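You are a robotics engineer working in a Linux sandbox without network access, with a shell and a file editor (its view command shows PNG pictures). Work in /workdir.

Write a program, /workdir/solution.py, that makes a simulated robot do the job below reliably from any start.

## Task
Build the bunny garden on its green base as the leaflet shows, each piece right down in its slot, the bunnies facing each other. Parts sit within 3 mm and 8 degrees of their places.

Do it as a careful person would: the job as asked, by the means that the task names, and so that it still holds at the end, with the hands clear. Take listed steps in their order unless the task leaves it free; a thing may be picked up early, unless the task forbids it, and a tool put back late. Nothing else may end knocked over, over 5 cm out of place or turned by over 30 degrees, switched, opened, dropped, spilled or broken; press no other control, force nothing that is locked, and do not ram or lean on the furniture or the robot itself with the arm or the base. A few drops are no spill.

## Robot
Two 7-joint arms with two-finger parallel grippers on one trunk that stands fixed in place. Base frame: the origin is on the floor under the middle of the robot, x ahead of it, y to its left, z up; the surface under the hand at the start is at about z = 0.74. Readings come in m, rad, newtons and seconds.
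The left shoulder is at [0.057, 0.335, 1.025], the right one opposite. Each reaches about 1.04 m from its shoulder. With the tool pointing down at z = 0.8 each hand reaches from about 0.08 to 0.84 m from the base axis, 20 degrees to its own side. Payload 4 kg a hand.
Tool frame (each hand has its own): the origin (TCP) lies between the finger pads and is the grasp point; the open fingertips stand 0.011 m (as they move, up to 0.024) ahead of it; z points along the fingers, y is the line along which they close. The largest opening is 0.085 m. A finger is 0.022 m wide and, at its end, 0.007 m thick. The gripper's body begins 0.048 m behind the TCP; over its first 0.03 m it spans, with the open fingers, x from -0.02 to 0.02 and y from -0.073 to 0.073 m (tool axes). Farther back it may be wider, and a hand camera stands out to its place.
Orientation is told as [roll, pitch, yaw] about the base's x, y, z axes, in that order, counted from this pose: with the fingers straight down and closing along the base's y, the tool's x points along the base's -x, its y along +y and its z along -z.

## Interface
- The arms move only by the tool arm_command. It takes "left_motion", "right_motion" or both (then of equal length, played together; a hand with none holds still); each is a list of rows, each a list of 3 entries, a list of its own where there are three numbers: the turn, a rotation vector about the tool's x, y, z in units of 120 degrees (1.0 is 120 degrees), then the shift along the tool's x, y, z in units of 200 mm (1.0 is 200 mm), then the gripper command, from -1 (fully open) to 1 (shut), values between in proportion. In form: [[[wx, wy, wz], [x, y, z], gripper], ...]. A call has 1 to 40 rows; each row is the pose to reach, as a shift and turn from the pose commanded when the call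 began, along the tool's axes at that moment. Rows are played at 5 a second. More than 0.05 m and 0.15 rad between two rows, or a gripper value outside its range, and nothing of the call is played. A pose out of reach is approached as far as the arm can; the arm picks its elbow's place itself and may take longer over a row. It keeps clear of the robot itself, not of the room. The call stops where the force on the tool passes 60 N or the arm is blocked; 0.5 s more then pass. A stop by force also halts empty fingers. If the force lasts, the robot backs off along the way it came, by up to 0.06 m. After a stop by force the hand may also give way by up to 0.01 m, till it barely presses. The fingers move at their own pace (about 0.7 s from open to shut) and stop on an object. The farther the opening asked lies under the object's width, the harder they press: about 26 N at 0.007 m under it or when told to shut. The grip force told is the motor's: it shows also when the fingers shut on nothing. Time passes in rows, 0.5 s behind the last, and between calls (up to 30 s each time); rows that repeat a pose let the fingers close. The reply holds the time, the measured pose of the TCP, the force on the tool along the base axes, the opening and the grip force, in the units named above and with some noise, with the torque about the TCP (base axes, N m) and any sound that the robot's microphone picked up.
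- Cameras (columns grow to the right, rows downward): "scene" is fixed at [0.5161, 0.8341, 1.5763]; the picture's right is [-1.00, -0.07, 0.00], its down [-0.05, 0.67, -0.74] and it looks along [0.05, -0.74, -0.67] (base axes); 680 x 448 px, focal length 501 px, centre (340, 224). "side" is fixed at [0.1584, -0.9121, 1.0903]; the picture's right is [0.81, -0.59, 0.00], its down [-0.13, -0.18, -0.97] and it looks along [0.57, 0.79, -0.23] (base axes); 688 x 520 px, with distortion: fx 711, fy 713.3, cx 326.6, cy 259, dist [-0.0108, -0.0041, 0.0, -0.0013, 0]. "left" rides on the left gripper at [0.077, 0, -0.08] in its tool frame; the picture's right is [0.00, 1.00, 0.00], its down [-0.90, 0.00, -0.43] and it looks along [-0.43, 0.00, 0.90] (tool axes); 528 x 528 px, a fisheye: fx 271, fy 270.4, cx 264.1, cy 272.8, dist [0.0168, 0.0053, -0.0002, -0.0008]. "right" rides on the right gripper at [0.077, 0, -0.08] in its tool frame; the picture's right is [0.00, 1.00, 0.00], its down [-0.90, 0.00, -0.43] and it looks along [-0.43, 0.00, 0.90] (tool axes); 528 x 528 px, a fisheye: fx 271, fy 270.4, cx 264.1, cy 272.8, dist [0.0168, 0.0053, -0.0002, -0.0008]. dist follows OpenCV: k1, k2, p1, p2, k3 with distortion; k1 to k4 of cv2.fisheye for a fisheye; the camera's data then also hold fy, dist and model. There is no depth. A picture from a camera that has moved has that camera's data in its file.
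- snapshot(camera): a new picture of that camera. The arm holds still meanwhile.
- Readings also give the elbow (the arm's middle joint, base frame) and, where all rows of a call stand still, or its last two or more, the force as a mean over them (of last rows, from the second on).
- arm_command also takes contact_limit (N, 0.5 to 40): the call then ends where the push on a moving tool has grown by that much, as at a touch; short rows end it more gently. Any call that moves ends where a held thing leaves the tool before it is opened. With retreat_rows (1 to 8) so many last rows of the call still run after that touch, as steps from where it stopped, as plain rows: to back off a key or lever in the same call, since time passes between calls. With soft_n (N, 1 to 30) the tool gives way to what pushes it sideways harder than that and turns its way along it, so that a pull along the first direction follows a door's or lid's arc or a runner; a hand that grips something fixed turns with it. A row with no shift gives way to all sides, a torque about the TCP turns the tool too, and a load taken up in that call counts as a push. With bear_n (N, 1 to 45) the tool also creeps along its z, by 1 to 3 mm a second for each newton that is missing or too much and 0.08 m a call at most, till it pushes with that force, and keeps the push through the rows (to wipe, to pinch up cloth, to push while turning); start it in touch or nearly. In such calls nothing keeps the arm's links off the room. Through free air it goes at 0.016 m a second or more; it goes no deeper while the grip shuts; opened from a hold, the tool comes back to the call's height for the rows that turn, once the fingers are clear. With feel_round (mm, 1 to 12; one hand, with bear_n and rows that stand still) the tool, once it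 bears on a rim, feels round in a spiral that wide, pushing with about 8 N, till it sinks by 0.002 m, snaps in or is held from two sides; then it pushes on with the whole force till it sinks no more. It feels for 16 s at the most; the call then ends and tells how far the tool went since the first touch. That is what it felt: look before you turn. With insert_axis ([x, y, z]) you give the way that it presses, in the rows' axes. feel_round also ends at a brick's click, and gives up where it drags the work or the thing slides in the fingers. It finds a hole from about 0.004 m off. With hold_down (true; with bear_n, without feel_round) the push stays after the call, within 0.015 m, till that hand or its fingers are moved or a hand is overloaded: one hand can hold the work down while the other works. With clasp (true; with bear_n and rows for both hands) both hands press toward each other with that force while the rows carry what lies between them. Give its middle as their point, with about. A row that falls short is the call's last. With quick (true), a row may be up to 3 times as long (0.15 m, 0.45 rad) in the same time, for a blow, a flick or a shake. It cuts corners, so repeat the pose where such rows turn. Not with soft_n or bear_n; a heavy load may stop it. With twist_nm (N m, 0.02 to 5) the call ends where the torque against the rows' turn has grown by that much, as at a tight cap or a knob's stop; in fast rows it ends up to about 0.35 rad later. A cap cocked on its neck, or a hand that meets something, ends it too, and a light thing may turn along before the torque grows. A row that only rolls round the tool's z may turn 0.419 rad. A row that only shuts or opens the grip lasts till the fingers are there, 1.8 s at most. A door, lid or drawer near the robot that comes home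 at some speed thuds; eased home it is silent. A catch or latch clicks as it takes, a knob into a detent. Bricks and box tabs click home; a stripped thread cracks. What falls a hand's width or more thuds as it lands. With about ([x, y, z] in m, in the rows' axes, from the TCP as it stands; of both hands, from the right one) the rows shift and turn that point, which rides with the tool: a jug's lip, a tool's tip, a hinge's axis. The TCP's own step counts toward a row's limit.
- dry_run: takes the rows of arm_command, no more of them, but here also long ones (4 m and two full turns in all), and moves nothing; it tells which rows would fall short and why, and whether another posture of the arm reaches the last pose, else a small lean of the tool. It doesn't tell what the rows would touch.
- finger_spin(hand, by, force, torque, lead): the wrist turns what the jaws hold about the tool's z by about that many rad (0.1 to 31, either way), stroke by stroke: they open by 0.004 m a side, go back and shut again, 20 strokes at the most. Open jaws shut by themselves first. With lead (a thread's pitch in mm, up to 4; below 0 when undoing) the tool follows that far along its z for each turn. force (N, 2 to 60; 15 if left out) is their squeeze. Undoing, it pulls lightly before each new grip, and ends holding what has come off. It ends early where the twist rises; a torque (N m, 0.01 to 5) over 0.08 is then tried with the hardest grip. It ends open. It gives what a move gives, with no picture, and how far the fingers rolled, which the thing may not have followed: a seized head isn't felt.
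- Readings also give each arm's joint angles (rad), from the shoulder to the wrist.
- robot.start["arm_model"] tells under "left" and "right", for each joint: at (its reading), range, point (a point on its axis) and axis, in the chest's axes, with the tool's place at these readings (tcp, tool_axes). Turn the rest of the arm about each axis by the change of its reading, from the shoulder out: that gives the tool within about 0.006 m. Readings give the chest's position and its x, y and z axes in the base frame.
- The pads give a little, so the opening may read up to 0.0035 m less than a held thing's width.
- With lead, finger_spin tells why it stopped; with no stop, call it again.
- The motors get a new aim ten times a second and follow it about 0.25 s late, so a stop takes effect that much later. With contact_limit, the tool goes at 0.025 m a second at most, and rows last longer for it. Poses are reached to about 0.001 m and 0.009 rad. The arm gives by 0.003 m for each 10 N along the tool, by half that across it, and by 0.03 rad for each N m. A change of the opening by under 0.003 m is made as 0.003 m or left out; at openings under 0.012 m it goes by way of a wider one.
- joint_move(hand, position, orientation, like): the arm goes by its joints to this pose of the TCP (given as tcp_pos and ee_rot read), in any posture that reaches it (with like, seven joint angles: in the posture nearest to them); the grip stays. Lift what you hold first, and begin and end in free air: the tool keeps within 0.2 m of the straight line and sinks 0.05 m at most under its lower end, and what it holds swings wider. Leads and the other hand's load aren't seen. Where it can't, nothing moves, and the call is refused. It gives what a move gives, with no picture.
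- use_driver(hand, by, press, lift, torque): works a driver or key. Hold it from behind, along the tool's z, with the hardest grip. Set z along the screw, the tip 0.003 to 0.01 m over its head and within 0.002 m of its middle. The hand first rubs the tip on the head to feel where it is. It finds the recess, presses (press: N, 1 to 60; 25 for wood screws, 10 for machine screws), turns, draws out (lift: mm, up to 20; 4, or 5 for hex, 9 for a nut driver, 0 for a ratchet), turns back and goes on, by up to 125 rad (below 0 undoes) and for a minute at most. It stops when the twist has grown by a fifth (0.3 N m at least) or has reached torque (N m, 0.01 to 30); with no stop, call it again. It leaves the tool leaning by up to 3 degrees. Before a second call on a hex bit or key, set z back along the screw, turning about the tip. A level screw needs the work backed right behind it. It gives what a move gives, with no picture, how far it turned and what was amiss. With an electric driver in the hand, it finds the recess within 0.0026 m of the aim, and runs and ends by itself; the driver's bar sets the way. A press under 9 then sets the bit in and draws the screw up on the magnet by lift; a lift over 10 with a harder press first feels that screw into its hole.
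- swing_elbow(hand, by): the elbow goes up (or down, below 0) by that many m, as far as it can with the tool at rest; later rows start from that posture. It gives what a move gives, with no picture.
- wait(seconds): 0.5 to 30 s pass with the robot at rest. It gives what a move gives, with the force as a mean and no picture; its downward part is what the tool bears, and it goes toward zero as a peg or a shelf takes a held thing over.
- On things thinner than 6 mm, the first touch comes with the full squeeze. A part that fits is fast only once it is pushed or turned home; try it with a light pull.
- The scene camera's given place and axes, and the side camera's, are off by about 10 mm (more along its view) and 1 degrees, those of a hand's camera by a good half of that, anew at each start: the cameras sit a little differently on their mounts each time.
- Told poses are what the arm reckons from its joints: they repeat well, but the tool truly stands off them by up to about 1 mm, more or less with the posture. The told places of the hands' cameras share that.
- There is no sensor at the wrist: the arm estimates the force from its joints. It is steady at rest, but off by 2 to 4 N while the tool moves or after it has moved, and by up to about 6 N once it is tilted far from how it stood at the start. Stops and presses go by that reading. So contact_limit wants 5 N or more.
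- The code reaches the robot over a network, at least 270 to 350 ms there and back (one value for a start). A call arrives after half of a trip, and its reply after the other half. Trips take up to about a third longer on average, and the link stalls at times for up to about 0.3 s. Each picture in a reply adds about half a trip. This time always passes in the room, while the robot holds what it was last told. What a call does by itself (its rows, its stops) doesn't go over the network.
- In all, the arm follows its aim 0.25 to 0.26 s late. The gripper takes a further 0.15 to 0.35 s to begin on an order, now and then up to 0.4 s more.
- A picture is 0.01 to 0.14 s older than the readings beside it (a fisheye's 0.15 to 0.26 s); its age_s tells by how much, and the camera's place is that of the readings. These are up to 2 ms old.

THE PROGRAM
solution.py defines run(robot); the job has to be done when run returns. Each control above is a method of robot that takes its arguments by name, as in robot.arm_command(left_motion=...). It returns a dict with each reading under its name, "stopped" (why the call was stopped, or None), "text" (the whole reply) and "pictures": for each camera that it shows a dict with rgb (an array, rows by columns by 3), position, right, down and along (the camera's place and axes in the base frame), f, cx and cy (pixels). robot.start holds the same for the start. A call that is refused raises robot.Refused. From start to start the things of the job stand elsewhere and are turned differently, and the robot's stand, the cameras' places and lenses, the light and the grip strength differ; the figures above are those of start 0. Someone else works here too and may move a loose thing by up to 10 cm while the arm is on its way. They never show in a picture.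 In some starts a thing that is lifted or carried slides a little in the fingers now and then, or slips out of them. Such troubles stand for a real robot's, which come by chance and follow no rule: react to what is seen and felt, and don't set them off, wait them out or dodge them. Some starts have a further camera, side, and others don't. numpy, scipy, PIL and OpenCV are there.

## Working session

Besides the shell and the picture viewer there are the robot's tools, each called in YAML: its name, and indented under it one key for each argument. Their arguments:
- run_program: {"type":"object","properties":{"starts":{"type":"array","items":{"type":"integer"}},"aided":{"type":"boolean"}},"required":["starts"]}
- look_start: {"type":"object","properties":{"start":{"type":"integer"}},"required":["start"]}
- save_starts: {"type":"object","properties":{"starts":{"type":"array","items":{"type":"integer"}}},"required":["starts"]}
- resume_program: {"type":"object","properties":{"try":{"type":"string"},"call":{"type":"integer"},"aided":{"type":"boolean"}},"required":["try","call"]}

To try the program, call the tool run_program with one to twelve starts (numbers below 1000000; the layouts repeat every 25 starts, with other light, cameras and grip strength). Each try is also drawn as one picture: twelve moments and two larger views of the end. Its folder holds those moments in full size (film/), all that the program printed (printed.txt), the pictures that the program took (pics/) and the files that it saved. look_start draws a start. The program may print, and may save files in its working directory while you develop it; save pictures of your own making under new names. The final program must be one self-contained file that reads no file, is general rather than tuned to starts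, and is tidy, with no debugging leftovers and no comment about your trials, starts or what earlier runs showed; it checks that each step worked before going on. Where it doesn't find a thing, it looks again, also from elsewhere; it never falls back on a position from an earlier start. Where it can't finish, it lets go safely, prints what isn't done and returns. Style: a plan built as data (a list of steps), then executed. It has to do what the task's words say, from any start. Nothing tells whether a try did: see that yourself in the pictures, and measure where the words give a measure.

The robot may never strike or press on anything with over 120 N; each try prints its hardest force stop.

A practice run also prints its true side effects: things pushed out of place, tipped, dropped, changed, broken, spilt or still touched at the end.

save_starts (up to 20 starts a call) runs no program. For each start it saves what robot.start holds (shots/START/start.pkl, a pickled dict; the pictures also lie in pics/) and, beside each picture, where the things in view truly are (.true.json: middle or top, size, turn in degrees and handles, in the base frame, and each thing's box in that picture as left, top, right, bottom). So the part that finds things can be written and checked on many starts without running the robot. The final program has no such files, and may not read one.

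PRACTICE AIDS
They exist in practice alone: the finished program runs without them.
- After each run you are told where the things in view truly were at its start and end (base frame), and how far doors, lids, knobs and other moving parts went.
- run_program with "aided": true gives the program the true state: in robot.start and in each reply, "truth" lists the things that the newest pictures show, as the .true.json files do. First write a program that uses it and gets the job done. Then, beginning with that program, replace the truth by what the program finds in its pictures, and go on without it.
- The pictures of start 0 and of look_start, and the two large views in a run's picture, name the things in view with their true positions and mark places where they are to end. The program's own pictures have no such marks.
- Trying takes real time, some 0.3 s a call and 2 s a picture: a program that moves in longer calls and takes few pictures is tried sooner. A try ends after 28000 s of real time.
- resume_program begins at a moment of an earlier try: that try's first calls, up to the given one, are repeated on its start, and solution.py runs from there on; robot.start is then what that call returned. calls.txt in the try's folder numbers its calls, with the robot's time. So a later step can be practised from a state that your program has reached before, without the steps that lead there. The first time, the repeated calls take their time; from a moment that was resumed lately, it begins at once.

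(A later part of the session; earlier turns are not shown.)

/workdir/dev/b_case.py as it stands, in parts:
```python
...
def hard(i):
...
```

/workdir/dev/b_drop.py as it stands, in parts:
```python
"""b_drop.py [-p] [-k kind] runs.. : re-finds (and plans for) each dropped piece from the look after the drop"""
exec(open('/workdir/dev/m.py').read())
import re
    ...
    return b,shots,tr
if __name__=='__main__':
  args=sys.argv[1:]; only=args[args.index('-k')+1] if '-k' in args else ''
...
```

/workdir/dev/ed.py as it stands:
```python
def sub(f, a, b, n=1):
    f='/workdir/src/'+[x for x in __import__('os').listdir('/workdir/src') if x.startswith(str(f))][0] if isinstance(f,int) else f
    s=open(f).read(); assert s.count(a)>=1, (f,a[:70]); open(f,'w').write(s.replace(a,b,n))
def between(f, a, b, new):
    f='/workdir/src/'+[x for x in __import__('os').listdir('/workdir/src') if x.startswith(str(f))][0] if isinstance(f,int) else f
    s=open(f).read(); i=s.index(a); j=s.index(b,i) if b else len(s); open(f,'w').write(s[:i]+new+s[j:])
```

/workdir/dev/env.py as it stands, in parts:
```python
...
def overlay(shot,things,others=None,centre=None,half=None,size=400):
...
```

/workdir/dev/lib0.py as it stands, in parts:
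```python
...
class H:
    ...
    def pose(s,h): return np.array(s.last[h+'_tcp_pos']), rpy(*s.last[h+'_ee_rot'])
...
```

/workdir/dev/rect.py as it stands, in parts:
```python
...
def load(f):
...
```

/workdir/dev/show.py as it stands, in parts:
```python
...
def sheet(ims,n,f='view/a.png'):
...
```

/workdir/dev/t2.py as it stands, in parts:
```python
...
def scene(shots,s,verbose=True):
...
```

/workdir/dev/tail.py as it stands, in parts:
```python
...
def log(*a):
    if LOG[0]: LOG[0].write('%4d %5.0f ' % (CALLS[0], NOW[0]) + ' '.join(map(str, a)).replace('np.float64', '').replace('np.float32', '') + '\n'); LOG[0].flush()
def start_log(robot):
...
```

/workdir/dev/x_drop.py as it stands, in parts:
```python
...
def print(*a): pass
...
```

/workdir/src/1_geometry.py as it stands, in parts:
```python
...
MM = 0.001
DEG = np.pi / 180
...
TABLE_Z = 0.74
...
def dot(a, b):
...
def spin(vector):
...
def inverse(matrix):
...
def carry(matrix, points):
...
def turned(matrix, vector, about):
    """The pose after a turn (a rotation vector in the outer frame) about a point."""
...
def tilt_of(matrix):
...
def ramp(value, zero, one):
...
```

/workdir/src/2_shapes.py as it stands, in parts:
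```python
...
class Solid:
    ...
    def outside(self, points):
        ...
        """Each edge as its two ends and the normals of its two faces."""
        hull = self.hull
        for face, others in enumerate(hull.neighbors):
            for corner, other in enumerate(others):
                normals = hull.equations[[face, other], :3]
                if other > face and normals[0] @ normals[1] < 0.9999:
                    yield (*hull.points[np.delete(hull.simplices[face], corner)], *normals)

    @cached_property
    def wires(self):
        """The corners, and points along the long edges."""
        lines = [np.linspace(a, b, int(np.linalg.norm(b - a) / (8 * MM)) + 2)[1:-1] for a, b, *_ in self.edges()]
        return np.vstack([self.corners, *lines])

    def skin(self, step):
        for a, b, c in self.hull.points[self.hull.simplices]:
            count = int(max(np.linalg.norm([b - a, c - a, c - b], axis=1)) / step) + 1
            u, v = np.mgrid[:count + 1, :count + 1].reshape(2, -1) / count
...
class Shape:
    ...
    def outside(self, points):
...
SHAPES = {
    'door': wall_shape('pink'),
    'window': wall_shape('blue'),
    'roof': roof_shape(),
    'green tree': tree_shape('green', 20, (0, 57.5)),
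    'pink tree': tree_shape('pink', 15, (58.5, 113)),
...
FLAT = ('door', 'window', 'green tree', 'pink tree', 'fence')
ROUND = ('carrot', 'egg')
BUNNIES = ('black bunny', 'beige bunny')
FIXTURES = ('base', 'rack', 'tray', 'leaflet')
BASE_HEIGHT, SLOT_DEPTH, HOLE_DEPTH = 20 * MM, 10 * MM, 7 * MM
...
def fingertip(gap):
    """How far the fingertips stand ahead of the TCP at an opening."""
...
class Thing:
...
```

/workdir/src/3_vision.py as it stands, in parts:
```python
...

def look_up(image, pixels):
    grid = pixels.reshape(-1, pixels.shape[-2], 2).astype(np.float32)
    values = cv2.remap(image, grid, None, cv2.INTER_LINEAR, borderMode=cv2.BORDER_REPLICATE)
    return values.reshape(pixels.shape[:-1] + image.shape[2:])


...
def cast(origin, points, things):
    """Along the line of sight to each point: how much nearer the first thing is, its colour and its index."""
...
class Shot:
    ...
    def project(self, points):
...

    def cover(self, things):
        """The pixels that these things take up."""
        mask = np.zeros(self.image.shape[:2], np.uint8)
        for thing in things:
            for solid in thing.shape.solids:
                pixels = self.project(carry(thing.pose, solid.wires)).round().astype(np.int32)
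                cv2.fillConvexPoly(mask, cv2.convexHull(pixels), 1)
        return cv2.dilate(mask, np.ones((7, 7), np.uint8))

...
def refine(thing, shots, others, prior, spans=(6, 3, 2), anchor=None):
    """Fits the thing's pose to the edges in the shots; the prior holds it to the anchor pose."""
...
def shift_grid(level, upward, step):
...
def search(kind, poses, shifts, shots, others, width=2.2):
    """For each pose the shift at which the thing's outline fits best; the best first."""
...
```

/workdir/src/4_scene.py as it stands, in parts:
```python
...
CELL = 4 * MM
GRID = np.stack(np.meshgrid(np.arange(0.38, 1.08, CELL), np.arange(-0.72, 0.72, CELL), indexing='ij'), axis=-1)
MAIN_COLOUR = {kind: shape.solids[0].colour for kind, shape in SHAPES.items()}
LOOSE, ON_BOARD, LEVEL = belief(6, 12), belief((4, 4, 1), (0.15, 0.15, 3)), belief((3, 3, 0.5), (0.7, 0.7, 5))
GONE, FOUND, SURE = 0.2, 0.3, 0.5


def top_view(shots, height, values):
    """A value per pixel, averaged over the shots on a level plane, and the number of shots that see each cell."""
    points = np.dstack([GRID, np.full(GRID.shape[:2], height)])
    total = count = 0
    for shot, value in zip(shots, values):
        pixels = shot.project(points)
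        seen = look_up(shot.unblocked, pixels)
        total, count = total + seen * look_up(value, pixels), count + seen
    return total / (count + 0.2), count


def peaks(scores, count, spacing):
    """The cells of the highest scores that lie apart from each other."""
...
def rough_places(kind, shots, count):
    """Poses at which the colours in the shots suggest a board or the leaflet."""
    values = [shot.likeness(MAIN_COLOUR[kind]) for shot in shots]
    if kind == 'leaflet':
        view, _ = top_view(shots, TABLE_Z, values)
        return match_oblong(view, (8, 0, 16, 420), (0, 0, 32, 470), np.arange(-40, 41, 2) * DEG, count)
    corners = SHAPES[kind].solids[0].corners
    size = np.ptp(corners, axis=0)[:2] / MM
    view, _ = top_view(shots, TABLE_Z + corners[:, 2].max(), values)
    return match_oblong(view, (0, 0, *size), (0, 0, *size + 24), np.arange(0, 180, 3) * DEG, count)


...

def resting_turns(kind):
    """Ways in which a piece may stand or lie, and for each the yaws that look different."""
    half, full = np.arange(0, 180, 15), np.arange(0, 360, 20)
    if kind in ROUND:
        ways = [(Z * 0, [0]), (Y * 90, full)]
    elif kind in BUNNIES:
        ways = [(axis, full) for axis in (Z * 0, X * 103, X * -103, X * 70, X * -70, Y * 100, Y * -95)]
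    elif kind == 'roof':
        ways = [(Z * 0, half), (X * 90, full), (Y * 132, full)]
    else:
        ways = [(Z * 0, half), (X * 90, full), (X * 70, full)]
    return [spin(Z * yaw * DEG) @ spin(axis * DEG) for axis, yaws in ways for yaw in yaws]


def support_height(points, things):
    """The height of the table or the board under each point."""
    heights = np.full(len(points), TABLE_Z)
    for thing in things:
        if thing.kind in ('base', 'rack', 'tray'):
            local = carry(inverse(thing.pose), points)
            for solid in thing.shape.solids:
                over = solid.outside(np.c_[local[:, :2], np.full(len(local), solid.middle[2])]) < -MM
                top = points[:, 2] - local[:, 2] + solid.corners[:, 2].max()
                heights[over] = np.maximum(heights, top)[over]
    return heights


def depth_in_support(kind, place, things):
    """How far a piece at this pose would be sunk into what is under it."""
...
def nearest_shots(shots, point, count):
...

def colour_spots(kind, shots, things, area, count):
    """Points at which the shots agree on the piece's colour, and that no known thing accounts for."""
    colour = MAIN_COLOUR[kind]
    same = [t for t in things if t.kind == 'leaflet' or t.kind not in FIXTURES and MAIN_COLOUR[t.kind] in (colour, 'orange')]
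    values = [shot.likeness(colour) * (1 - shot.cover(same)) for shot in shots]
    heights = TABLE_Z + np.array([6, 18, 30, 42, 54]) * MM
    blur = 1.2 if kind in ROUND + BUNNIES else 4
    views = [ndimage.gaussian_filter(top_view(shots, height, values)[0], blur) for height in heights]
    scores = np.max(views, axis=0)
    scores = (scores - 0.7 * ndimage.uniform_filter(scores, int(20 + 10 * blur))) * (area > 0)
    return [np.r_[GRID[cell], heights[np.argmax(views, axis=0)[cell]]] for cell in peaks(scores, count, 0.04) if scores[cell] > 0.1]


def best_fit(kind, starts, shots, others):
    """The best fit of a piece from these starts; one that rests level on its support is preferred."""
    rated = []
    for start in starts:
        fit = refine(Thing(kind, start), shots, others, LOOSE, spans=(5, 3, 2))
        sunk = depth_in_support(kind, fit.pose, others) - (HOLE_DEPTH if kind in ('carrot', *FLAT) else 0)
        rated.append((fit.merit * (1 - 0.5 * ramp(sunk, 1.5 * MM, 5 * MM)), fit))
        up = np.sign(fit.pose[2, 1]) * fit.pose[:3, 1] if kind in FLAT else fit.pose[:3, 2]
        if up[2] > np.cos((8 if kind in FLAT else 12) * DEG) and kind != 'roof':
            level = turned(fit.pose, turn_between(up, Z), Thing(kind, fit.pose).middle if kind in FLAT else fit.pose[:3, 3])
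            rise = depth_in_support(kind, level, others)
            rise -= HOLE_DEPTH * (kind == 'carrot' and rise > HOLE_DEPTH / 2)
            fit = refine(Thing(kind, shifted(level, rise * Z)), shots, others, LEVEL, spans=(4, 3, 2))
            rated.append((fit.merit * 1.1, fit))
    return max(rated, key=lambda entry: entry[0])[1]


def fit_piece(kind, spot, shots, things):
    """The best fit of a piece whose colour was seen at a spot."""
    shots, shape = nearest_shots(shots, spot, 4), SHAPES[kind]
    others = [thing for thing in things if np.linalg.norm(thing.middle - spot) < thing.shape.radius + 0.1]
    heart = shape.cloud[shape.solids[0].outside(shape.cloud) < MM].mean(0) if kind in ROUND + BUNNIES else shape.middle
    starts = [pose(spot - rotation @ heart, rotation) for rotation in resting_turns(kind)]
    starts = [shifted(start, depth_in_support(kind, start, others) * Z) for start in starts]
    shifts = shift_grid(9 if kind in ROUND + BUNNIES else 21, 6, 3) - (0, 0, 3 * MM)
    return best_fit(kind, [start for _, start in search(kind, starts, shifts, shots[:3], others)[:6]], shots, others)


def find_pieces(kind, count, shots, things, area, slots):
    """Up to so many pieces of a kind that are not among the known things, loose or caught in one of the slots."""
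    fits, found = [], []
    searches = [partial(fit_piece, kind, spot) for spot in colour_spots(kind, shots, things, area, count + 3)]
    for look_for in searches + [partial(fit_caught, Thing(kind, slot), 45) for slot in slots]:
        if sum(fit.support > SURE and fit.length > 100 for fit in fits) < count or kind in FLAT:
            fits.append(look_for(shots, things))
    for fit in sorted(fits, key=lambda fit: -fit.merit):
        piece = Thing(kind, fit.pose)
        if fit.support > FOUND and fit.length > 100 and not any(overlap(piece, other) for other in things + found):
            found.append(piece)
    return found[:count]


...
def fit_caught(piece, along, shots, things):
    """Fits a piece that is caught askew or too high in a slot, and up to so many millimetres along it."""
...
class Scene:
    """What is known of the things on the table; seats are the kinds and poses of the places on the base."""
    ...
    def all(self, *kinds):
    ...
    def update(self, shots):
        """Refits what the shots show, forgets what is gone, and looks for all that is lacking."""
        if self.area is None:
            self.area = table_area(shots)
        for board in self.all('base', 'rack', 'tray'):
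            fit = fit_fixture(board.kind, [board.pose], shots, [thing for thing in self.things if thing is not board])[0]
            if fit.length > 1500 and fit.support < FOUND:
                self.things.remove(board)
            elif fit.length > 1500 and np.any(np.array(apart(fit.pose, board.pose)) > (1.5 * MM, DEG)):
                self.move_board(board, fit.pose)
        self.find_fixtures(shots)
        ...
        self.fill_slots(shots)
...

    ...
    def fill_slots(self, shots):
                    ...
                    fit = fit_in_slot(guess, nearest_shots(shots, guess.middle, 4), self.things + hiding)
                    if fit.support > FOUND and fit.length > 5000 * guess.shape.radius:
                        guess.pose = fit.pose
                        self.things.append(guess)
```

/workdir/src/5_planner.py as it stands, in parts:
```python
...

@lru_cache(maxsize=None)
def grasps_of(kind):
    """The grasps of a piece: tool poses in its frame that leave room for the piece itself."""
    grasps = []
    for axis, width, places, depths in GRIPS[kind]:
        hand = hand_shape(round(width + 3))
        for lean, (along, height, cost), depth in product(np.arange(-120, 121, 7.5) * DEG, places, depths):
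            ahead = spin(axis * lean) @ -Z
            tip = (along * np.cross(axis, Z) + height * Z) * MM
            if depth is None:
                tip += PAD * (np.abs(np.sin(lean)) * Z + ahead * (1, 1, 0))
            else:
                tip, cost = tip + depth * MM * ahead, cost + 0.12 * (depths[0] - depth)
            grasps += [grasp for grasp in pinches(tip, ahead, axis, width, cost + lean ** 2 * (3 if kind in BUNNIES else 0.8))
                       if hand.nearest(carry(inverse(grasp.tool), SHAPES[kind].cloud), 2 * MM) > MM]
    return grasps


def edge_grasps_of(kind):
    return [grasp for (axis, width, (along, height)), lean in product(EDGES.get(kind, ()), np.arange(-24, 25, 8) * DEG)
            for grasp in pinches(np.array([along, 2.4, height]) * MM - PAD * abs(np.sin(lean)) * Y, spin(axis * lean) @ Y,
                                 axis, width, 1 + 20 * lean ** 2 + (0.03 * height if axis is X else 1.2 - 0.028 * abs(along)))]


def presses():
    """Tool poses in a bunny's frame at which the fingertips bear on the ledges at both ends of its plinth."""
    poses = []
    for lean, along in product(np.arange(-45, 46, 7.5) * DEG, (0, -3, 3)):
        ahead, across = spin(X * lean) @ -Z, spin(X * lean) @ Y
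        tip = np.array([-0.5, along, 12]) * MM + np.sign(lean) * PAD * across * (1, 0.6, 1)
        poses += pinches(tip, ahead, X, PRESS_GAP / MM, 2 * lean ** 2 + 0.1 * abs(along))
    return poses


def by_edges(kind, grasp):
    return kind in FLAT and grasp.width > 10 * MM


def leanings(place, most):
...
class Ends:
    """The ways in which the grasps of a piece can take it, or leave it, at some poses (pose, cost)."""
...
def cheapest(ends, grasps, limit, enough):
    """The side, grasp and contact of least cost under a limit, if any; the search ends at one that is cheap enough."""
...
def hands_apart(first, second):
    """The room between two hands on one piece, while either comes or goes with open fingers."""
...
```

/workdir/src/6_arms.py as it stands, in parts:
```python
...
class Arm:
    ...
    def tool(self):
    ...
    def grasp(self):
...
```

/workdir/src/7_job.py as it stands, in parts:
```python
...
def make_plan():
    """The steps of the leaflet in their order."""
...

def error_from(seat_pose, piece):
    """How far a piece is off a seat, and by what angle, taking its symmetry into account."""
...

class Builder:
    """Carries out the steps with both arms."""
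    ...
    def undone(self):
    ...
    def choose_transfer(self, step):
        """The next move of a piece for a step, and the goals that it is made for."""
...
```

```bash
cd /workdir && cat > /tmp/e.py <<'E'
exec(open('/workdir/dev/ed.py').read())
between(4,'def colour_spots(','def best_fit(','''def stains(colour, shot, things):
    """How much each pixel has a colour that no known thing accounts for; white has to stand out from the table."""
    same = [t for t in things if t.kind == 'leaflet' or t.kind not in FIXTURES and MAIN_COLOUR[t.kind] in (colour, 'orange', 'red')]
    values = shot.likeness(colour) * (1 - shot.cover(same))
    if colour == 'white':
        brightness, bare = shot.image.mean(-1), values * shot.unblocked * (1 - shot.cover(things))
        table = cv2.blur(bare * brightness, (131, 131)) / (cv2.blur(bare, (131, 131)) + 1e-6)
        boards = cv2.erode(shot.cover([t for t in things if t.kind in BOARDS]), np.ones((11, 11), np.uint8))
        values = values * np.maximum(boards, 0.25 + 0.75 * ramp(brightness - table, 0.06, 0.2))
    return values.astype(np.float32)


def colour_spots(kind, shots, things, area, count):
    """Points at which the shots agree on the piece's colour, and that no known thing accounts for."""
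    values = [stains(MAIN_COLOUR[kind], shot, things) for shot in shots]
    heights = TABLE_Z + np.array([6, 18, 30, 42, 54]) * MM
    blur = 1.2 if kind in ROUND + BUNNIES else 4
    views = [ndimage.gaussian_filter(top_view(shots, height, values, 0.8), blur) for height in heights]
    scores = np.max(views, axis=0)
    scores = (scores - 0.7 * ndimage.uniform_filter(scores, int(20 + 10 * blur))) * ndimage.maximum_filter(area > 0, 5)
    return [np.r_[GRID[cell], heights[np.argmax(views, axis=0)[cell]]] for cell in peaks(scores, count, 0.04) if scores[cell] > 0.1]


def likely_poses(kind, spot, shots, things, count):
    """Poses of any turn, unlike each other, at which a piece near a spot lies within its colours in all the shots."""
    shape, random, step, reach = SHAPES[kind], np.random.default_rng(0), SHAPES[kind].radius / 18, 30
    points = random.choice(shape.cloud, 90, replace=False)
    nearest = np.argmin([solid.outside(points) for solid in shape.solids], axis=0)
    colours, layers = np.unique([shape.solids[index].colour for index in nearest], return_inverse=True)
    cells = spot + step * (np.indices([2 * reach + 1] * 3).transpose(1, 2, 3, 0) - reach)
    ground = support_height(cells[:, :, 0].reshape(-1, 3), things).reshape(*cells.shape[:2], 1)
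    views = [(shot, pixels, look_up(shot.unblocked, pixels)) for shot in shots for pixels in [shot.project(cells)]]
    weight = ramp(cells[..., 2] - ground, -4 * MM, 0) / (sum(seen for *_, seen in views) + 0.5)
    volume = np.array([weight * sum(seen * look_up(stains(colour, shot, things), pixels) for shot, pixels, seen in views)
                       for colour in colours]) ** 2
    turns, middles, scores = Rotation.random(500, random).as_matrix(), np.zeros((500, 3)), np.zeros(500)
    for spread in np.geomspace(1, 0.1, 70):
        new_turns = spin(random.normal(0, 0.3 * spread, middles.shape)) @ turns
        new_middles = middles + random.normal(0, 3 * spread * step, middles.shape)
        places = ((points - shape.middle) @ new_turns.swapaxes(1, 2) + new_middles[:, None]) / step + reach + 0.5
        new_scores = volume[(layers, *np.clip(places.astype(int), 0, 2 * reach).transpose(2, 0, 1))].mean(1)
        better = new_scores > scores
        turns[better], middles[better], scores[better] = new_turns[better], new_middles[better], new_scores[better]
    axes, chosen = [2] if kind in ROUND else [0, 2], []
    for index in np.argsort(-scores):
        likeness = [dot(turns[index].T, turns[other].T)[axes] for other in chosen]
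        if all(min(like[-1], like[0] if kind in BUNNIES else abs(like[0])) < 0.96 for like in likeness) and len(chosen) < count:
            chosen.append(index)
    return [pose(spot + middles[index] - turns[index] @ shape.middle, turns[index]) for index in chosen]


''')
sub(4,'''def top_view(shots, height, values):
    """A value per pixel, averaged over the shots on a level plane, and the number of shots that see each cell."""''','''def top_view(shots, height, values, doubt=0.2):
    """A value per pixel, averaged over the shots on a level plane; doubt lowers it where few of them see it."""''')
sub(4,'return total / (count + 0.2), count','return total / (count + doubt)')
sub(4,'view, _ = top_view','view = top_view',5)
sub(4,"""    return best_fit(kind, [start for _, start in search(kind, starts, shifts, shots[:3], others)[:6]], shots, others)
""","""    fit = best_fit(kind, [start for _, start in search(kind, starts, shifts, shots[:3], others)[:6]], shots, others)
    if fit.support > PLAIN or not thorough or not shots:
        return fit
    ranked = search(kind, likely_poses(kind, spot, shots, things, 30), shift_grid(4, 4, 2), shots, others)
    starts = [refine(Thing(kind, start), shots, others, LOOSE, spans=(8, 6)).pose for _, start in ranked[:6]]
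    return best_fit(kind, [fit.pose, *starts], shots, others)
""")
sub(4,'def fit_piece(kind, spot, shots, things):','def fit_piece(kind, spot, thorough, shots, things):')
sub(4,'''"""The best fit of a piece whose colour was seen at a spot."""''','''"""The best fit of a piece whose colour was seen at a spot; a thorough search counts on its lying anyhow."""''')
sub(4,'searches = [partial(fit_piece, kind, spot) for spot in colour_spots(kind, shots, things, area, count + 3)]','searches = [partial(fit_piece, kind, spot, rank <= count)\n                for rank, spot in enumerate(colour_spots(kind, shots, things, area, count + 3))]')
sub(4,'GONE, FOUND, SURE = 0.2, 0.3, 0.5','GONE, FOUND, SURE, PLAIN = 0.2, 0.3, 0.5, 0.6')
sub(4,"if thing.kind in ('base', 'rack', 'tray'):","if thing.kind in BOARDS:")
sub(4,"self.all('base', 'rack', 'tray')","self.all(*BOARDS)")
sub(2,"FIXTURES = ('base', 'rack', 'tray', 'leaflet')","BOARDS = ('base', 'rack', 'tray')\nFIXTURES = (*BOARDS, 'leaflet')")
E
python3 /tmp/e.py; cat > dev/b_hard.py <<'E'
exec(open('/workdir/dev/b_case.py').read())
ims=[]
for i in map(int,sys.argv[1:]):
    kind,b,shots,tr=hard(i); p=tr[0][1]; t0=time.process_time()
    sp=colour_spots(kind,shots,b.scene.things,b.scene.area,4); d=[int(np.linalg.norm(s-p)/MM) for s in sp]
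    f=fit_piece(kind,sp[np.argmin(d)],True,shots,b.scene.things); th=Thing(kind,f.pose)
    print(i,kind,d,'s%.2f e%.0f t%.0f/%d %.0fs'%(f.support,np.linalg.norm(th.middle-p)/MM,tilt_of(f.pose)/DEG,tr[0][3],time.process_time()-t0),flush=True)
    ims.append(overlay(nearest_shots(shots,p,4)[0],[th],b.scene.things,p,0.08,240))
sheet(ims,5)
E
python3 dev/b_hard.py 0 1 2 3 4 5 6 7 8 9 10 11 12 13
```

```text
0 door [13] s0.64 e1 t90/90 3s
1 fence [8, 218, 273, 357] s0.71 e0 t110/111 6s
2 pink tree [8] s0.58 e1 t57/57 5s
3 pink tree [23] s0.51 e2 t100/101 5s
4 black bunny [12, 208, 146, 186] s0.28 e4 t96/32 4s
5 beige bunny [200, 71, 203, 384] s0.29 e74 t31/103 2s
6 fence [10, 98, 301, 158] s0.76 e2 t90/90 4s
7 beige bunny [3, 95, 94, 127] s0.38 e2 t95/84 3s
8 fence [38, 441, 208, 144] s0.69 e0 t4/5 4s
9 fence [27, 230, 188, 333] s0.64 e1 t24/24 5s
10 beige bunny [9, 118, 227, 344] s0.23 e6 t109/96 3s
11 fence [237, 23, 186, 286] s0.63 e1 t4/4 4s
12 fence [7, 237, 368, 293] s0.78 e1 t90/90 4s
13 black bunny [18, 122, 63, 205] s0.62 e1 t103/104 3s
```

```bash
cd /workdir && cat > /tmp/a.py <<'E'
exec(open('/workdir/dev/b_case.py').read())
ims=[]
for i in (4,5,7,10):
    kind,b,shots,tr=hard(i); p=tr[0][1]
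    print(i,p,b.scene.area[tuple(((p[:2]-GRID[0,0])/CELL).round().astype(int))])
    for s in nearest_shots(shots,p,3):
        ims.append(overlay(s,[],[],p,0.05,200))
        rgb=s.lens['rgb']; s.lens['rgb']=(255*np.dstack([stains(MAIN_COLOUR[kind],s,b.scene.things)]*2+[s.likeness('wood')])).astype(np.uint8)
        ims.append(overlay(s,[],[],p,0.05,200)); s.lens['rgb']=rgb
sheet(ims,6)
E
python3 /tmp/a.py
```

```text
4 [ 0.704 -0.169  0.77 ] 0.276
5 [ 0.49  -0.203  0.751] 0.064
7 [0.59  0.006 0.771] 0.084
10 [ 0.643 -0.222  0.757] 0.20540691322348428
```

View /workdir/view/a.png

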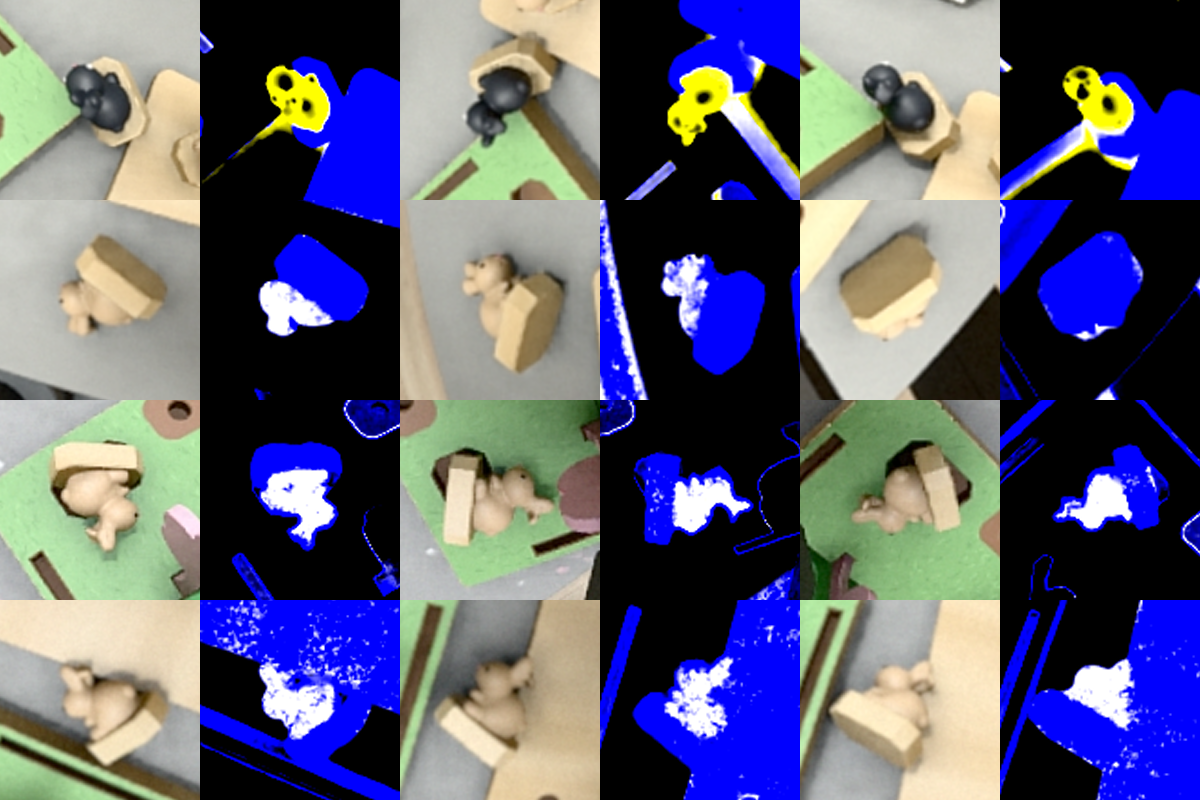

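```bash
cd /workdir && cat > /tmp/e.py <<'E'
exec(open('/workdir/dev/ed.py').read())
between(3,'    def cover(self','    @cached_property\n    def image_with','''    def cover(self, things, colours=None):
        """The pixels that these things take up, or those in which they show one of these colours."""
        mask = np.zeros(self.image.shape[:2], np.uint8)
        parts = [(thing.kind in FIXTURES, carry(thing.pose, solid.wires), solid.colour)
                 for thing in things for solid in thing.shape.solids]
        parts.sort(key=lambda part: (part[0], -part[1][:, 2].max() if part[0] else np.linalg.norm(part[1].mean(0) - self.camera[:3, 3])))
        for _, wires, colour in reversed(parts):
            pixels = self.project(wires).round().astype(np.int32)
            cv2.fillConvexPoly(mask, cv2.convexHull(pixels), int(colours is None or colour in colours))
        return cv2.dilate(mask, np.ones((7, 7), np.uint8))

    def stains(self, colour, things):
        """How much each pixel has a colour that no known thing accounts for; white has to stand out from the table."""
        values = self.likeness(colour) * (1 - self.cover(things, (colour, *MISTAKEN_FOR.get(colour, ()), 'paper')))
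        if colour == 'white':
            covered, brightness = self.cover(things), self.image.mean(-1)
            bare = values * self.unblocked * (1 - covered)
            table = cv2.blur(bare * brightness, (131, 131)) / (cv2.blur(bare, (131, 131)) + 1e-6)
            values *= np.maximum(cv2.erode(covered, np.ones((11, 11), np.uint8)), ramp(brightness - table, 0.06, 0.2))
        return values

''')
sub(3,"""

def look_up(""","""MISTAKEN_FOR = {'beige': ('orange', 'soil'), 'wood': ('beige', 'orange'), 'pink': ('red',)}


def look_up(""")
between(4,'def stains(','def colour_spots(','')
sub(4,"values = [stains(MAIN_COLOUR[kind], shot, things) for shot in shots]","""values = [shot.stains(MAIN_COLOUR[kind], things) for shot in shots]
    if kind in BUNNIES:
        values = [np.maximum(value, 0.5 * shot.stains('wood', things)) for shot, value in zip(shots, values)]""")
sub(4,"* ndimage.maximum_filter(area > 0, 5)","* (area > 0)")
between(4,'def likely_poses(','def best_fit(','''@lru_cache(maxsize=None)
def aspects(kind):
    """Points on a piece about its middle, their colours, and how fully each shows from each of the directions."""
    shape = SHAPES[kind]
    points = np.random.default_rng(0).choice(shape.cloud, 200, replace=False)
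    solids = [shape.solids[index] for index in np.argmin([solid.outside(points) for solid in shape.solids], axis=0)]
    normals = np.array([solid.planes[np.argmax(solid.planes @ np.r_[point, 1]), :3] for solid, point in zip(solids, points)])
    shown = [(cast(way, points, [Thing(kind, np.eye(4))])[0] < MM) * np.maximum(normals @ way, 0) for way in DIRECTIONS]
    return np.float32(points - shape.middle), [solid.colour for solid in solids], np.float32(shown)


def likely_poses(kind, spot, shots, things, count):
    """Poses of any turn, unlike each other, at which a piece near a spot best accounts for the colours in the shots."""
    (points, colours, shown), random = aspects(kind), np.random.default_rng(0)
    (colours, layers), step, size = np.unique(colours, return_inverse=True), SHAPES[kind].radius / 16, 55
    cells, views = spot + step * (np.indices([size] * 3).transpose(1, 2, 3, 0) - size // 2), []
    for shot in shots:
        open_view = shot.unblocked * (1 - shot.cover([thing for thing in things if thing.kind not in FIXTURES]))
        gains = [shot.unblocked * shot.stains(colour, things) - open_view * (1 - shot.likeness(colour)) for colour in colours]
        views.append((shot.camera[:3, 3] - spot, np.ravel([look_up(gain, shot.project(cells)) for gain in gains])))
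    turns, middles, scores = Rotation.random(300, random).as_matrix(), np.zeros((300, 3)), np.full(300, -np.inf)
    for spread in np.geomspace(1, 0.1, 100):
        new_turns = spin(random.normal(0, 0.35 * spread, middles.shape)) @ turns
        new_middles = middles + random.normal(0, 3 * spread * step, middles.shape)
        places = np.clip((points @ new_turns.swapaxes(1, 2) + new_middles[:, None]) / step + size / 2, 0, size - 1)
        index = places.astype(np.int32) @ np.int32([size ** 2, size, 1]) + layers * size ** 3
        new_scores = sum(dot(gain[index], shown[np.argmax(way @ new_turns @ DIRECTIONS.T, axis=1)]) for way, gain in views)
        better = new_scores > scores
        turns[better], middles[better], scores[better] = new_turns[better], new_middles[better], new_scores[better]
    chosen = []
    for index in np.argsort(-scores):
        place = pose(spot + middles[index] - turns[index] @ SHAPES[kind].middle, turns[index])
        if len(chosen) < count and all(error_from(other, Thing(kind, place))[1] > 15 * DEG for other in chosen):
            chosen.append(place)
    return chosen


''')
sub(4,"GONE, FOUND,","DIRECTIONS = Rotation.random(400, 0).apply(Z)\nGONE, FOUND,")
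s=open('/workdir/src/7_job.py').read(); i=s.index('def error_from'); j=s.index('class Builder')
sub(7,s[i:j],''); sub(4,'def resting_turns',s[i:j]+'def resting_turns')
sub(4,"likely_poses(kind, spot, shots, things, 30)","likely_poses(kind, spot, shots, things, 16)")
E
python3 /tmp/e.py; python3 dev/b_hard.py 0 1 2 3 4 5 6 7 8 9 10 11 12 13
```

```text
0 door [13] s0.64 e1 t90/90 3s
1 fence [8, 273, 352, 221] s0.71 e0 t110/111 6s
2 pink tree [8] s0.59 e1 t57/57 5s
3 pink tree [23] s0.51 e2 t100/101 4s
4 black bunny [12, 211, 146, 186] s0.67 e1 t31/32 3s
5 beige bunny [200, 10, 379, 203] s0.62 e2 t102/103 2s
6 fence [10, 189, 266, 199] s0.76 e2 t90/90 4s
7 beige bunny [3, 89, 178, 188] s0.39 e2 t95/84 3s
8 fence [36, 443, 199, 121] s0.68 e0 t5/5 3s
9 fence [39, 231, 305, 239] s0.26 e21 t3/24 4s
10 beige bunny [9, 118, 229, 344] s0.52 e1 t95/96 3s
11 fence [20, 237, 160, 271] s0.63 e1 t4/4 4s
12 fence [12, 179, 367, 173] s0.78 e1 t90/90 4s
13 black bunny [18, 122, 63, 79] s0.62 e1 t103/104 4s
```

```bash
cd /workdir && cat > /tmp/e.py <<'E'
exec(open('/workdir/dev/ed.py').read())
sub(4,"""    turns, middles, scores = Rotation.random(300, random).as_matrix(), np.zeros((300, 3)), np.full(300, -np.inf)
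""","""    turns, middles = Rotation.random(400, random).as_matrix(), random.normal(0, 4 * step, (400, 3))
    scores = np.full(len(turns), -np.inf)
""")
sub(4,"""        sunk = depth_in_support(kind, fit.pose, others) - (HOLE_DEPTH if kind in ('carrot', *FLAT) else 0)
""","""        sunk = depth_in_support(kind, fit.pose, others) - HOLE_DEPTH * (kind in ('carrot', *FLAT) or fit.support > SURE)
""")
sub(4,"""                    if fit.support > FOUND and fit.length > 5000 * guess.shape.radius:
""","""                    if FOUND < fit.support < SURE and guess.kind in FLAT and not hiding:
                        caught = fit_caught(guess, 45, shots, self.things)
                        loose = fit_piece(guess.kind, guess.middle, True, shots, self.things)
                        fit = max(fit, caught, loose, key=lambda option: option.merit + 0.1 * (option is fit))
                    if fit.support > (SURE if hiding else FOUND) and fit.length > 5000 * guess.shape.radius:
""")
E
python3 /tmp/e.py; python3 dev/b_hard.py 7 9; (python3 dev/b_drop.py 017_start6 017_start7 017_start8 > /tmp/o1 2>&1 &  python3 dev/b_drop.py 017_start10 017_start20 015_start1 015_start23 018_start1 018_start6 018_start14 > /tmp/o2 2>&1; wait); cat /tmp/o1 /tmp/o2 | tr -d "'()," | grep "BAD\|NONE\|s0.[234]\|Error"
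```

```text
7 beige bunny [3, 89, 178, 188] s0.39 e2 t95/84 3s
9 fence [39, 231, 305, 239] s0.43 e8 t156/24 5s
0176 1272 fence [table 24 89 rack 12 90]  found t90 s0.79 e1 found t88 s0.33 e316 BAD 27s
01710 335 egg [] NONE 2s
01720 431 egg [] NONE 1s
01720 666 beige bunny [base 31 84]  found t95 s0.38 e2 11s
01720 923 fence [base 45 24] NONE 25s
01814 485 black bunny [table -729 103] NONE 5s
```

```bash
cd /workdir && cat > /tmp/e.py <<'E'
exec(open('/workdir/dev/ed.py').read())
between(4,"    if fit.support > PLAIN or not thorough","def find_pieces","""    for flipping in (False, True):
        if fit.support < PLAIN and thorough and shots:
            middle = carry(fit.pose, shape.middle)
            starts = ([turned(fit.pose, np.pi * axis, middle) for axis in fit.pose[:3, :3].T] if flipping
                      else likely_poses(kind, spot, shots, things, 16))
            ranked = search(kind, starts, shift_grid(8, 8, 2) if flipping else shift_grid(4, 4, 2), shots, others)
            starts = [refine(Thing(kind, start), shots, others, LOOSE, spans=(8, 6)).pose for _, start in ranked[:6]]
            fit = best_fit(kind, [fit.pose, *starts], shots, others)
    return fit


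""")
E
python3 /tmp/e.py; python3 dev/b_hard.py 7 9 3 10
```

```text
7 beige bunny [3, 89, 178, 188] s0.38 e2 t95/84 4s
9 fence [39, 231, 305, 239] s0.64 e1 t24/24 6s
3 pink tree [23] s0.51 e2 t100/101 7s
10 beige bunny [9, 118, 229, 344] s0.52 e1 t96/96 3s
```

View /workdir/view/a.png

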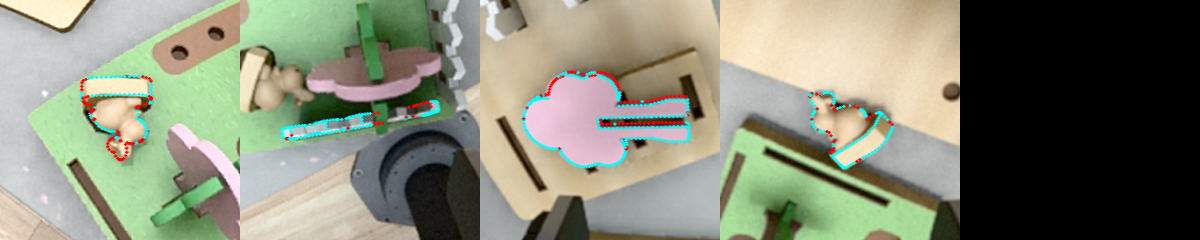

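```bash
cd /workdir && cat > /tmp/e.py <<'E'
exec(open('/workdir/dev/ed.py').read())
sub(4,"""        sunk = depth_in_support(kind, fit.pose, others) - HOLE_DEPTH * (kind in ('carrot', *FLAT) or fit.support > SURE)
""","""        holed = kind in ('carrot', *FLAT) or support_height(fit.pose[None, :3, 3], others)[0] > TABLE_Z + BASE_HEIGHT - MM
        sunk = depth_in_support(kind, fit.pose, others) - SLOT_DEPTH * holed
""")
E
python3 /tmp/e.py; python3 dev/b_hard.py 7; python3 dev/b_drop.py -k fence 017_start20 >/dev/null; cat > dev/b_plan.py <<'E'
exec(open('/workdir/dev/m.py').read())
def load_case(f):
    things,area,new=pickle.load(open(f,'rb'))
    b=Builder.__new__(Builder); b.plan=make_plan(); b.scene=Scene([(s.kind,s.seat) for s in b.plan]); b.scene.things=[Thing(*t) for t in things]; b.scene.area=area; b.moves=Counter(); b.failed=[]
    return b,[b.scene.things[i] for i in new]
if __name__=='__main__':
  for f in sys.argv[1:]:
    b,new=load_case(f)
    if not new or tilt_of(new[0].pose)<3*DEG: continue
    p=new[0]; step=next((s for s in b.undone() if s.kind==p.kind),None)
    if not step: continue
    b.candidates=lambda s:[p]; t0=time.process_time()
    try: t,g=b.choose_transfer(step); txt='%s %s c%.0f w%.0f %s'%(t.piece.kind if t.piece is not p else '',t.side,t.cost,t.grasp.width/MM,'-> t%.0f z%.3f'%(tilt_of(t.drop.place)/DEG,t.drop.place[2,3]) if t.drop else 'relay')
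    except Mishap as e: txt='NO WAY'
    print(f[10:-4].replace('start',''),p.kind,'t%.0f'%(tilt_of(p.pose)/DEG),p.middle[:2].round(2),txt,'%.0fs'%(time.process_time()-t0),flush=True)
E
(python3 dev/b_plan.py /tmp/case_017_start[678]* > /tmp/o1 2>&1 &  python3 dev/b_plan.py /tmp/case_017_start[12]* /tmp/case_01[58]* > /tmp/o2 2>&1; wait); cat /tmp/o1 /tmp/o2
```

```text
7 beige bunny [3, 89, 178, 188] s0.49 e1 t84/84 4s
017_6_1272 fence t90 [0.69 0.26]  left c2 w58 relay 4s
017_6_146 roof t11 [ 0.76 -0.39]  right c0 w12 -> t0 z0.830 0s
017_6_41 door t90 [0.62 0.17]  left c1 w6 -> t0 z0.750 1s
017_6_764 beige bunny t104 [ 0.61 -0.21] NO WAY 10s
017_6_820 fence t110 [ 0.63 -0.17]  right c2 w58 relay 0s
017_6_88 window t90 [0.53 0.07]  right c3 w64 relay 1s
017_7_462 pink tree t57 [0.7  0.27]  left c0 w6 -> t0 z0.750 0s
017_7_86 window t90 [0.59 0.15] NO WAY 1s
017_8_119 roof t6 [ 0.71 -0.34]  right c0 w12 -> t0 z0.830 0s
017_8_190 pink tree t100 [0.67 0.19]  left c1 w30 relay 0s
017_8_334 black bunny t31 [ 0.7  -0.17]  left c3 w44 -> t0 z0.749 0s
017_8_628 beige bunny t102 [ 0.49 -0.2 ]  left c11 w44 -> t0 z0.740 3s
017_8_71 window t8 [0.65 0.18]  right c2 w6 -> t0 z0.750 1s
017_8_722 fence t90 [0.64 0.15]  left c2 w58 relay 1s
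017_8_889 carrot t89 [ 0.58 -0.02] NO WAY 41s
017_10_140 green tree t90 [0.63 0.21]  left c1 w40 relay 1s
017_10_206 pink tree t88 [ 0.63 -0.02]  left c6 w69 relay 1s
017_10_595 black bunny t105 [ 0.7 -0.2] NO WAY 10s
017_10_706 beige bunny t102 [ 0.64 -0.33]  right c18 w44 -> t103 z0.756 5s
017_10_988 fence t7 [0.52 0.1 ]  right c1 w6 -> t0 z0.750 1s
017_20_120 window t8 [0.7  0.15]  left c1 w6 -> t0 z0.750 1s
017_20_62 door t90 [ 0.72 -0.14]  right c2 w64 relay 1s
017_20_666 beige bunny t95 [0.59 0.01]  left c19 w44 -> t103 z0.756 5s
017_20_751 fence t5 [0.67 0.29]  left c5 w6 -> t0 z0.750 1s
017_20_923 fence t16 [ 0.54 -0.05]  left c2 w6 -> t0 z0.750 1s
015_1_568 fence t5 [0.72 0.29]  left c1 w6 -> t0 z0.750 0s
018_14_242 black bunny t103 [ 0.63 -0.03]  left c29 w44 -> t103 z0.756 5s
018_1_269 beige bunny t95 [ 0.64 -0.22] NO WAY 10s
018_1_453 fence t4 [0.72 0.28]  left c1 w6 -> t0 z0.750 0s
018_6_416 fence t90 [0.65 0.26]  left c6 w58 relay 3s
```

```bash
cd /workdir && cat > /tmp/a.py <<'E'
__name__='x'
exec(open('/workdir/dev/b_plan.py').read())
for f in ('017_start6_764','017_start10_595','018_start1_269','018_start14_242','017_start20_666','017_start8_889','017_start7_86'):
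    b,(p,*_)=load_case(f'/tmp/case_{f}.pkl'); others=[t for t in b.scene.things if t is not p]
    e=Ends(p.kind,[(p.pose,0)],others,False); c=cheapest(e,grasps_of(p.kind)+edge_grasps_of(p.kind),60,0)
    near=sorted((round(t.shape.nearest(carry(inverse(t.pose)@p.pose,p.shape.cloud),0.04)/MM),t.kind) for t in others)[:4]
    print(f,c and (c[0],round(c[1].cost,1),round(c[2].cost,1),round(np.arccos(-c[2].tool[2,2])/DEG)),near)
G=grasps_of('black bunny'); 
for g in G:
    lean=np.arctan2(g.tool[1,2],-g.tool[2,2])/DEG
    if g.width>0.04 and lean>80 and g.tool[0,1]>0:
        r=[(round(hands_apart(g,h)/MM,1),round(h.width/MM),round(np.arccos(-h.tool[2,2])/DEG)) for h in G if h.tool[2,2]<-0.7]
        print(round(lean),(g.tool[:3,3]+fingertip(g.width)*g.tool[:3,2])/MM,sorted(r)[-1])
E
python3 /tmp/a.py | sed 's/np.float64//g;s/np.float32//g'
```

```text
017_start6_764 None [(7, 'tray'), (32, 'base'), (40, 'black bunny'), (40, 'carrot')]
017_start10_595 None [(0, 'beige bunny'), (0, 'tray'), (40, 'base'), (40, 'carrot')]
018_start1_269 None [(0, 'tray'), (5, 'base'), (40, 'black bunny'), (40, 'carrot')]
018_start14_242 ('left', (14.2), (2.3), 17) [(-1, 'base'), (7, 'carrot'), (17, 'tray'), (34, 'roof')]
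017_start20_666 ('right', (9.2), (0.1), 3) [(-3, 'base'), (29, 'pink tree'), (40, 'black bunny'), (40, 'carrot')]
017_start8_889 None [(-1, 'base'), (-1, 'door'), (34, 'carrot'), (34, 'roof')]
017_start7_86 None [(2, 'rack'), (3, 'base'), (40, 'black bunny'), (40, 'carrot')]
82 [ 0.    10.906 14.906] ((4.0), 28, 0)
82 [ 0.     6.906 14.906] ((5.5), 28, 0)
82 [ 0.    14.906 14.906] ((2.5), 28, 0)
82 [ 0.     3.906 14.906] ((6.3), 28, 0)
82 [ 0.    17.906 14.906] ((1.4), 28, 0)
90 [ 0. 11. 15.] ((10.0), 28, 0)
90 [ 0.  7. 15.] ((10.0), 28, 0)
90 [ 0. 15. 15.] ((9.3), 28, 0)
90 [ 0.  4. 15.] ((10.0), 28, 8)
90 [ 0. 18. 15.] ((7.6), 28, 0)
98 [ 0.    10.906 14.906] ((10.0), 28, 23)
98 [ 0.     6.906 14.906] ((10.0), 28, 23)
98 [ 0.    14.906 14.906] ((10.0), 28, 15)
98 [ 0.     3.906 14.906] ((10.0), 28, 23)
98 [ 0.    17.906 14.906] ((10.0), 28, 15)
105 [ 0.    10.625 14.625] ((10.0), 28, 30)
105 [ 0.     6.625 14.625] ((10.0), 28, 23)
105 [ 0.    14.625 14.625] ((10.0), 28, 30)
105 [ 0.     3.625 14.625] ((10.0), 28, 23)
105 [ 0.    17.625 14.625] ((10.0), 28, 15)
112 [ 0.    10.163 14.163] ((10.0), 28, 45)
112 [ 0.     6.163 14.163] ((10.0), 28, 38)
112 [ 0.    14.163 14.163] ((10.0), 28, 45)
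112 [ 0.     3.163 14.163] ((10.0), 28, 30)
112 [ 0.    17.163 14.163] ((10.0), 28, 30)
120 [ 0.     9.526 13.526] ((10.0), 28, 45)
120 [ 0.     5.526 13.526] ((10.0), 28, 45)
120 [ 0.    13.526 13.526] ((10.0), 28, 45)
120 [ 0.     2.526 13.526] ((10.0), 28, 38)
120 [ 0.    16.526 13.526] ((10.0), 28, 45)
```

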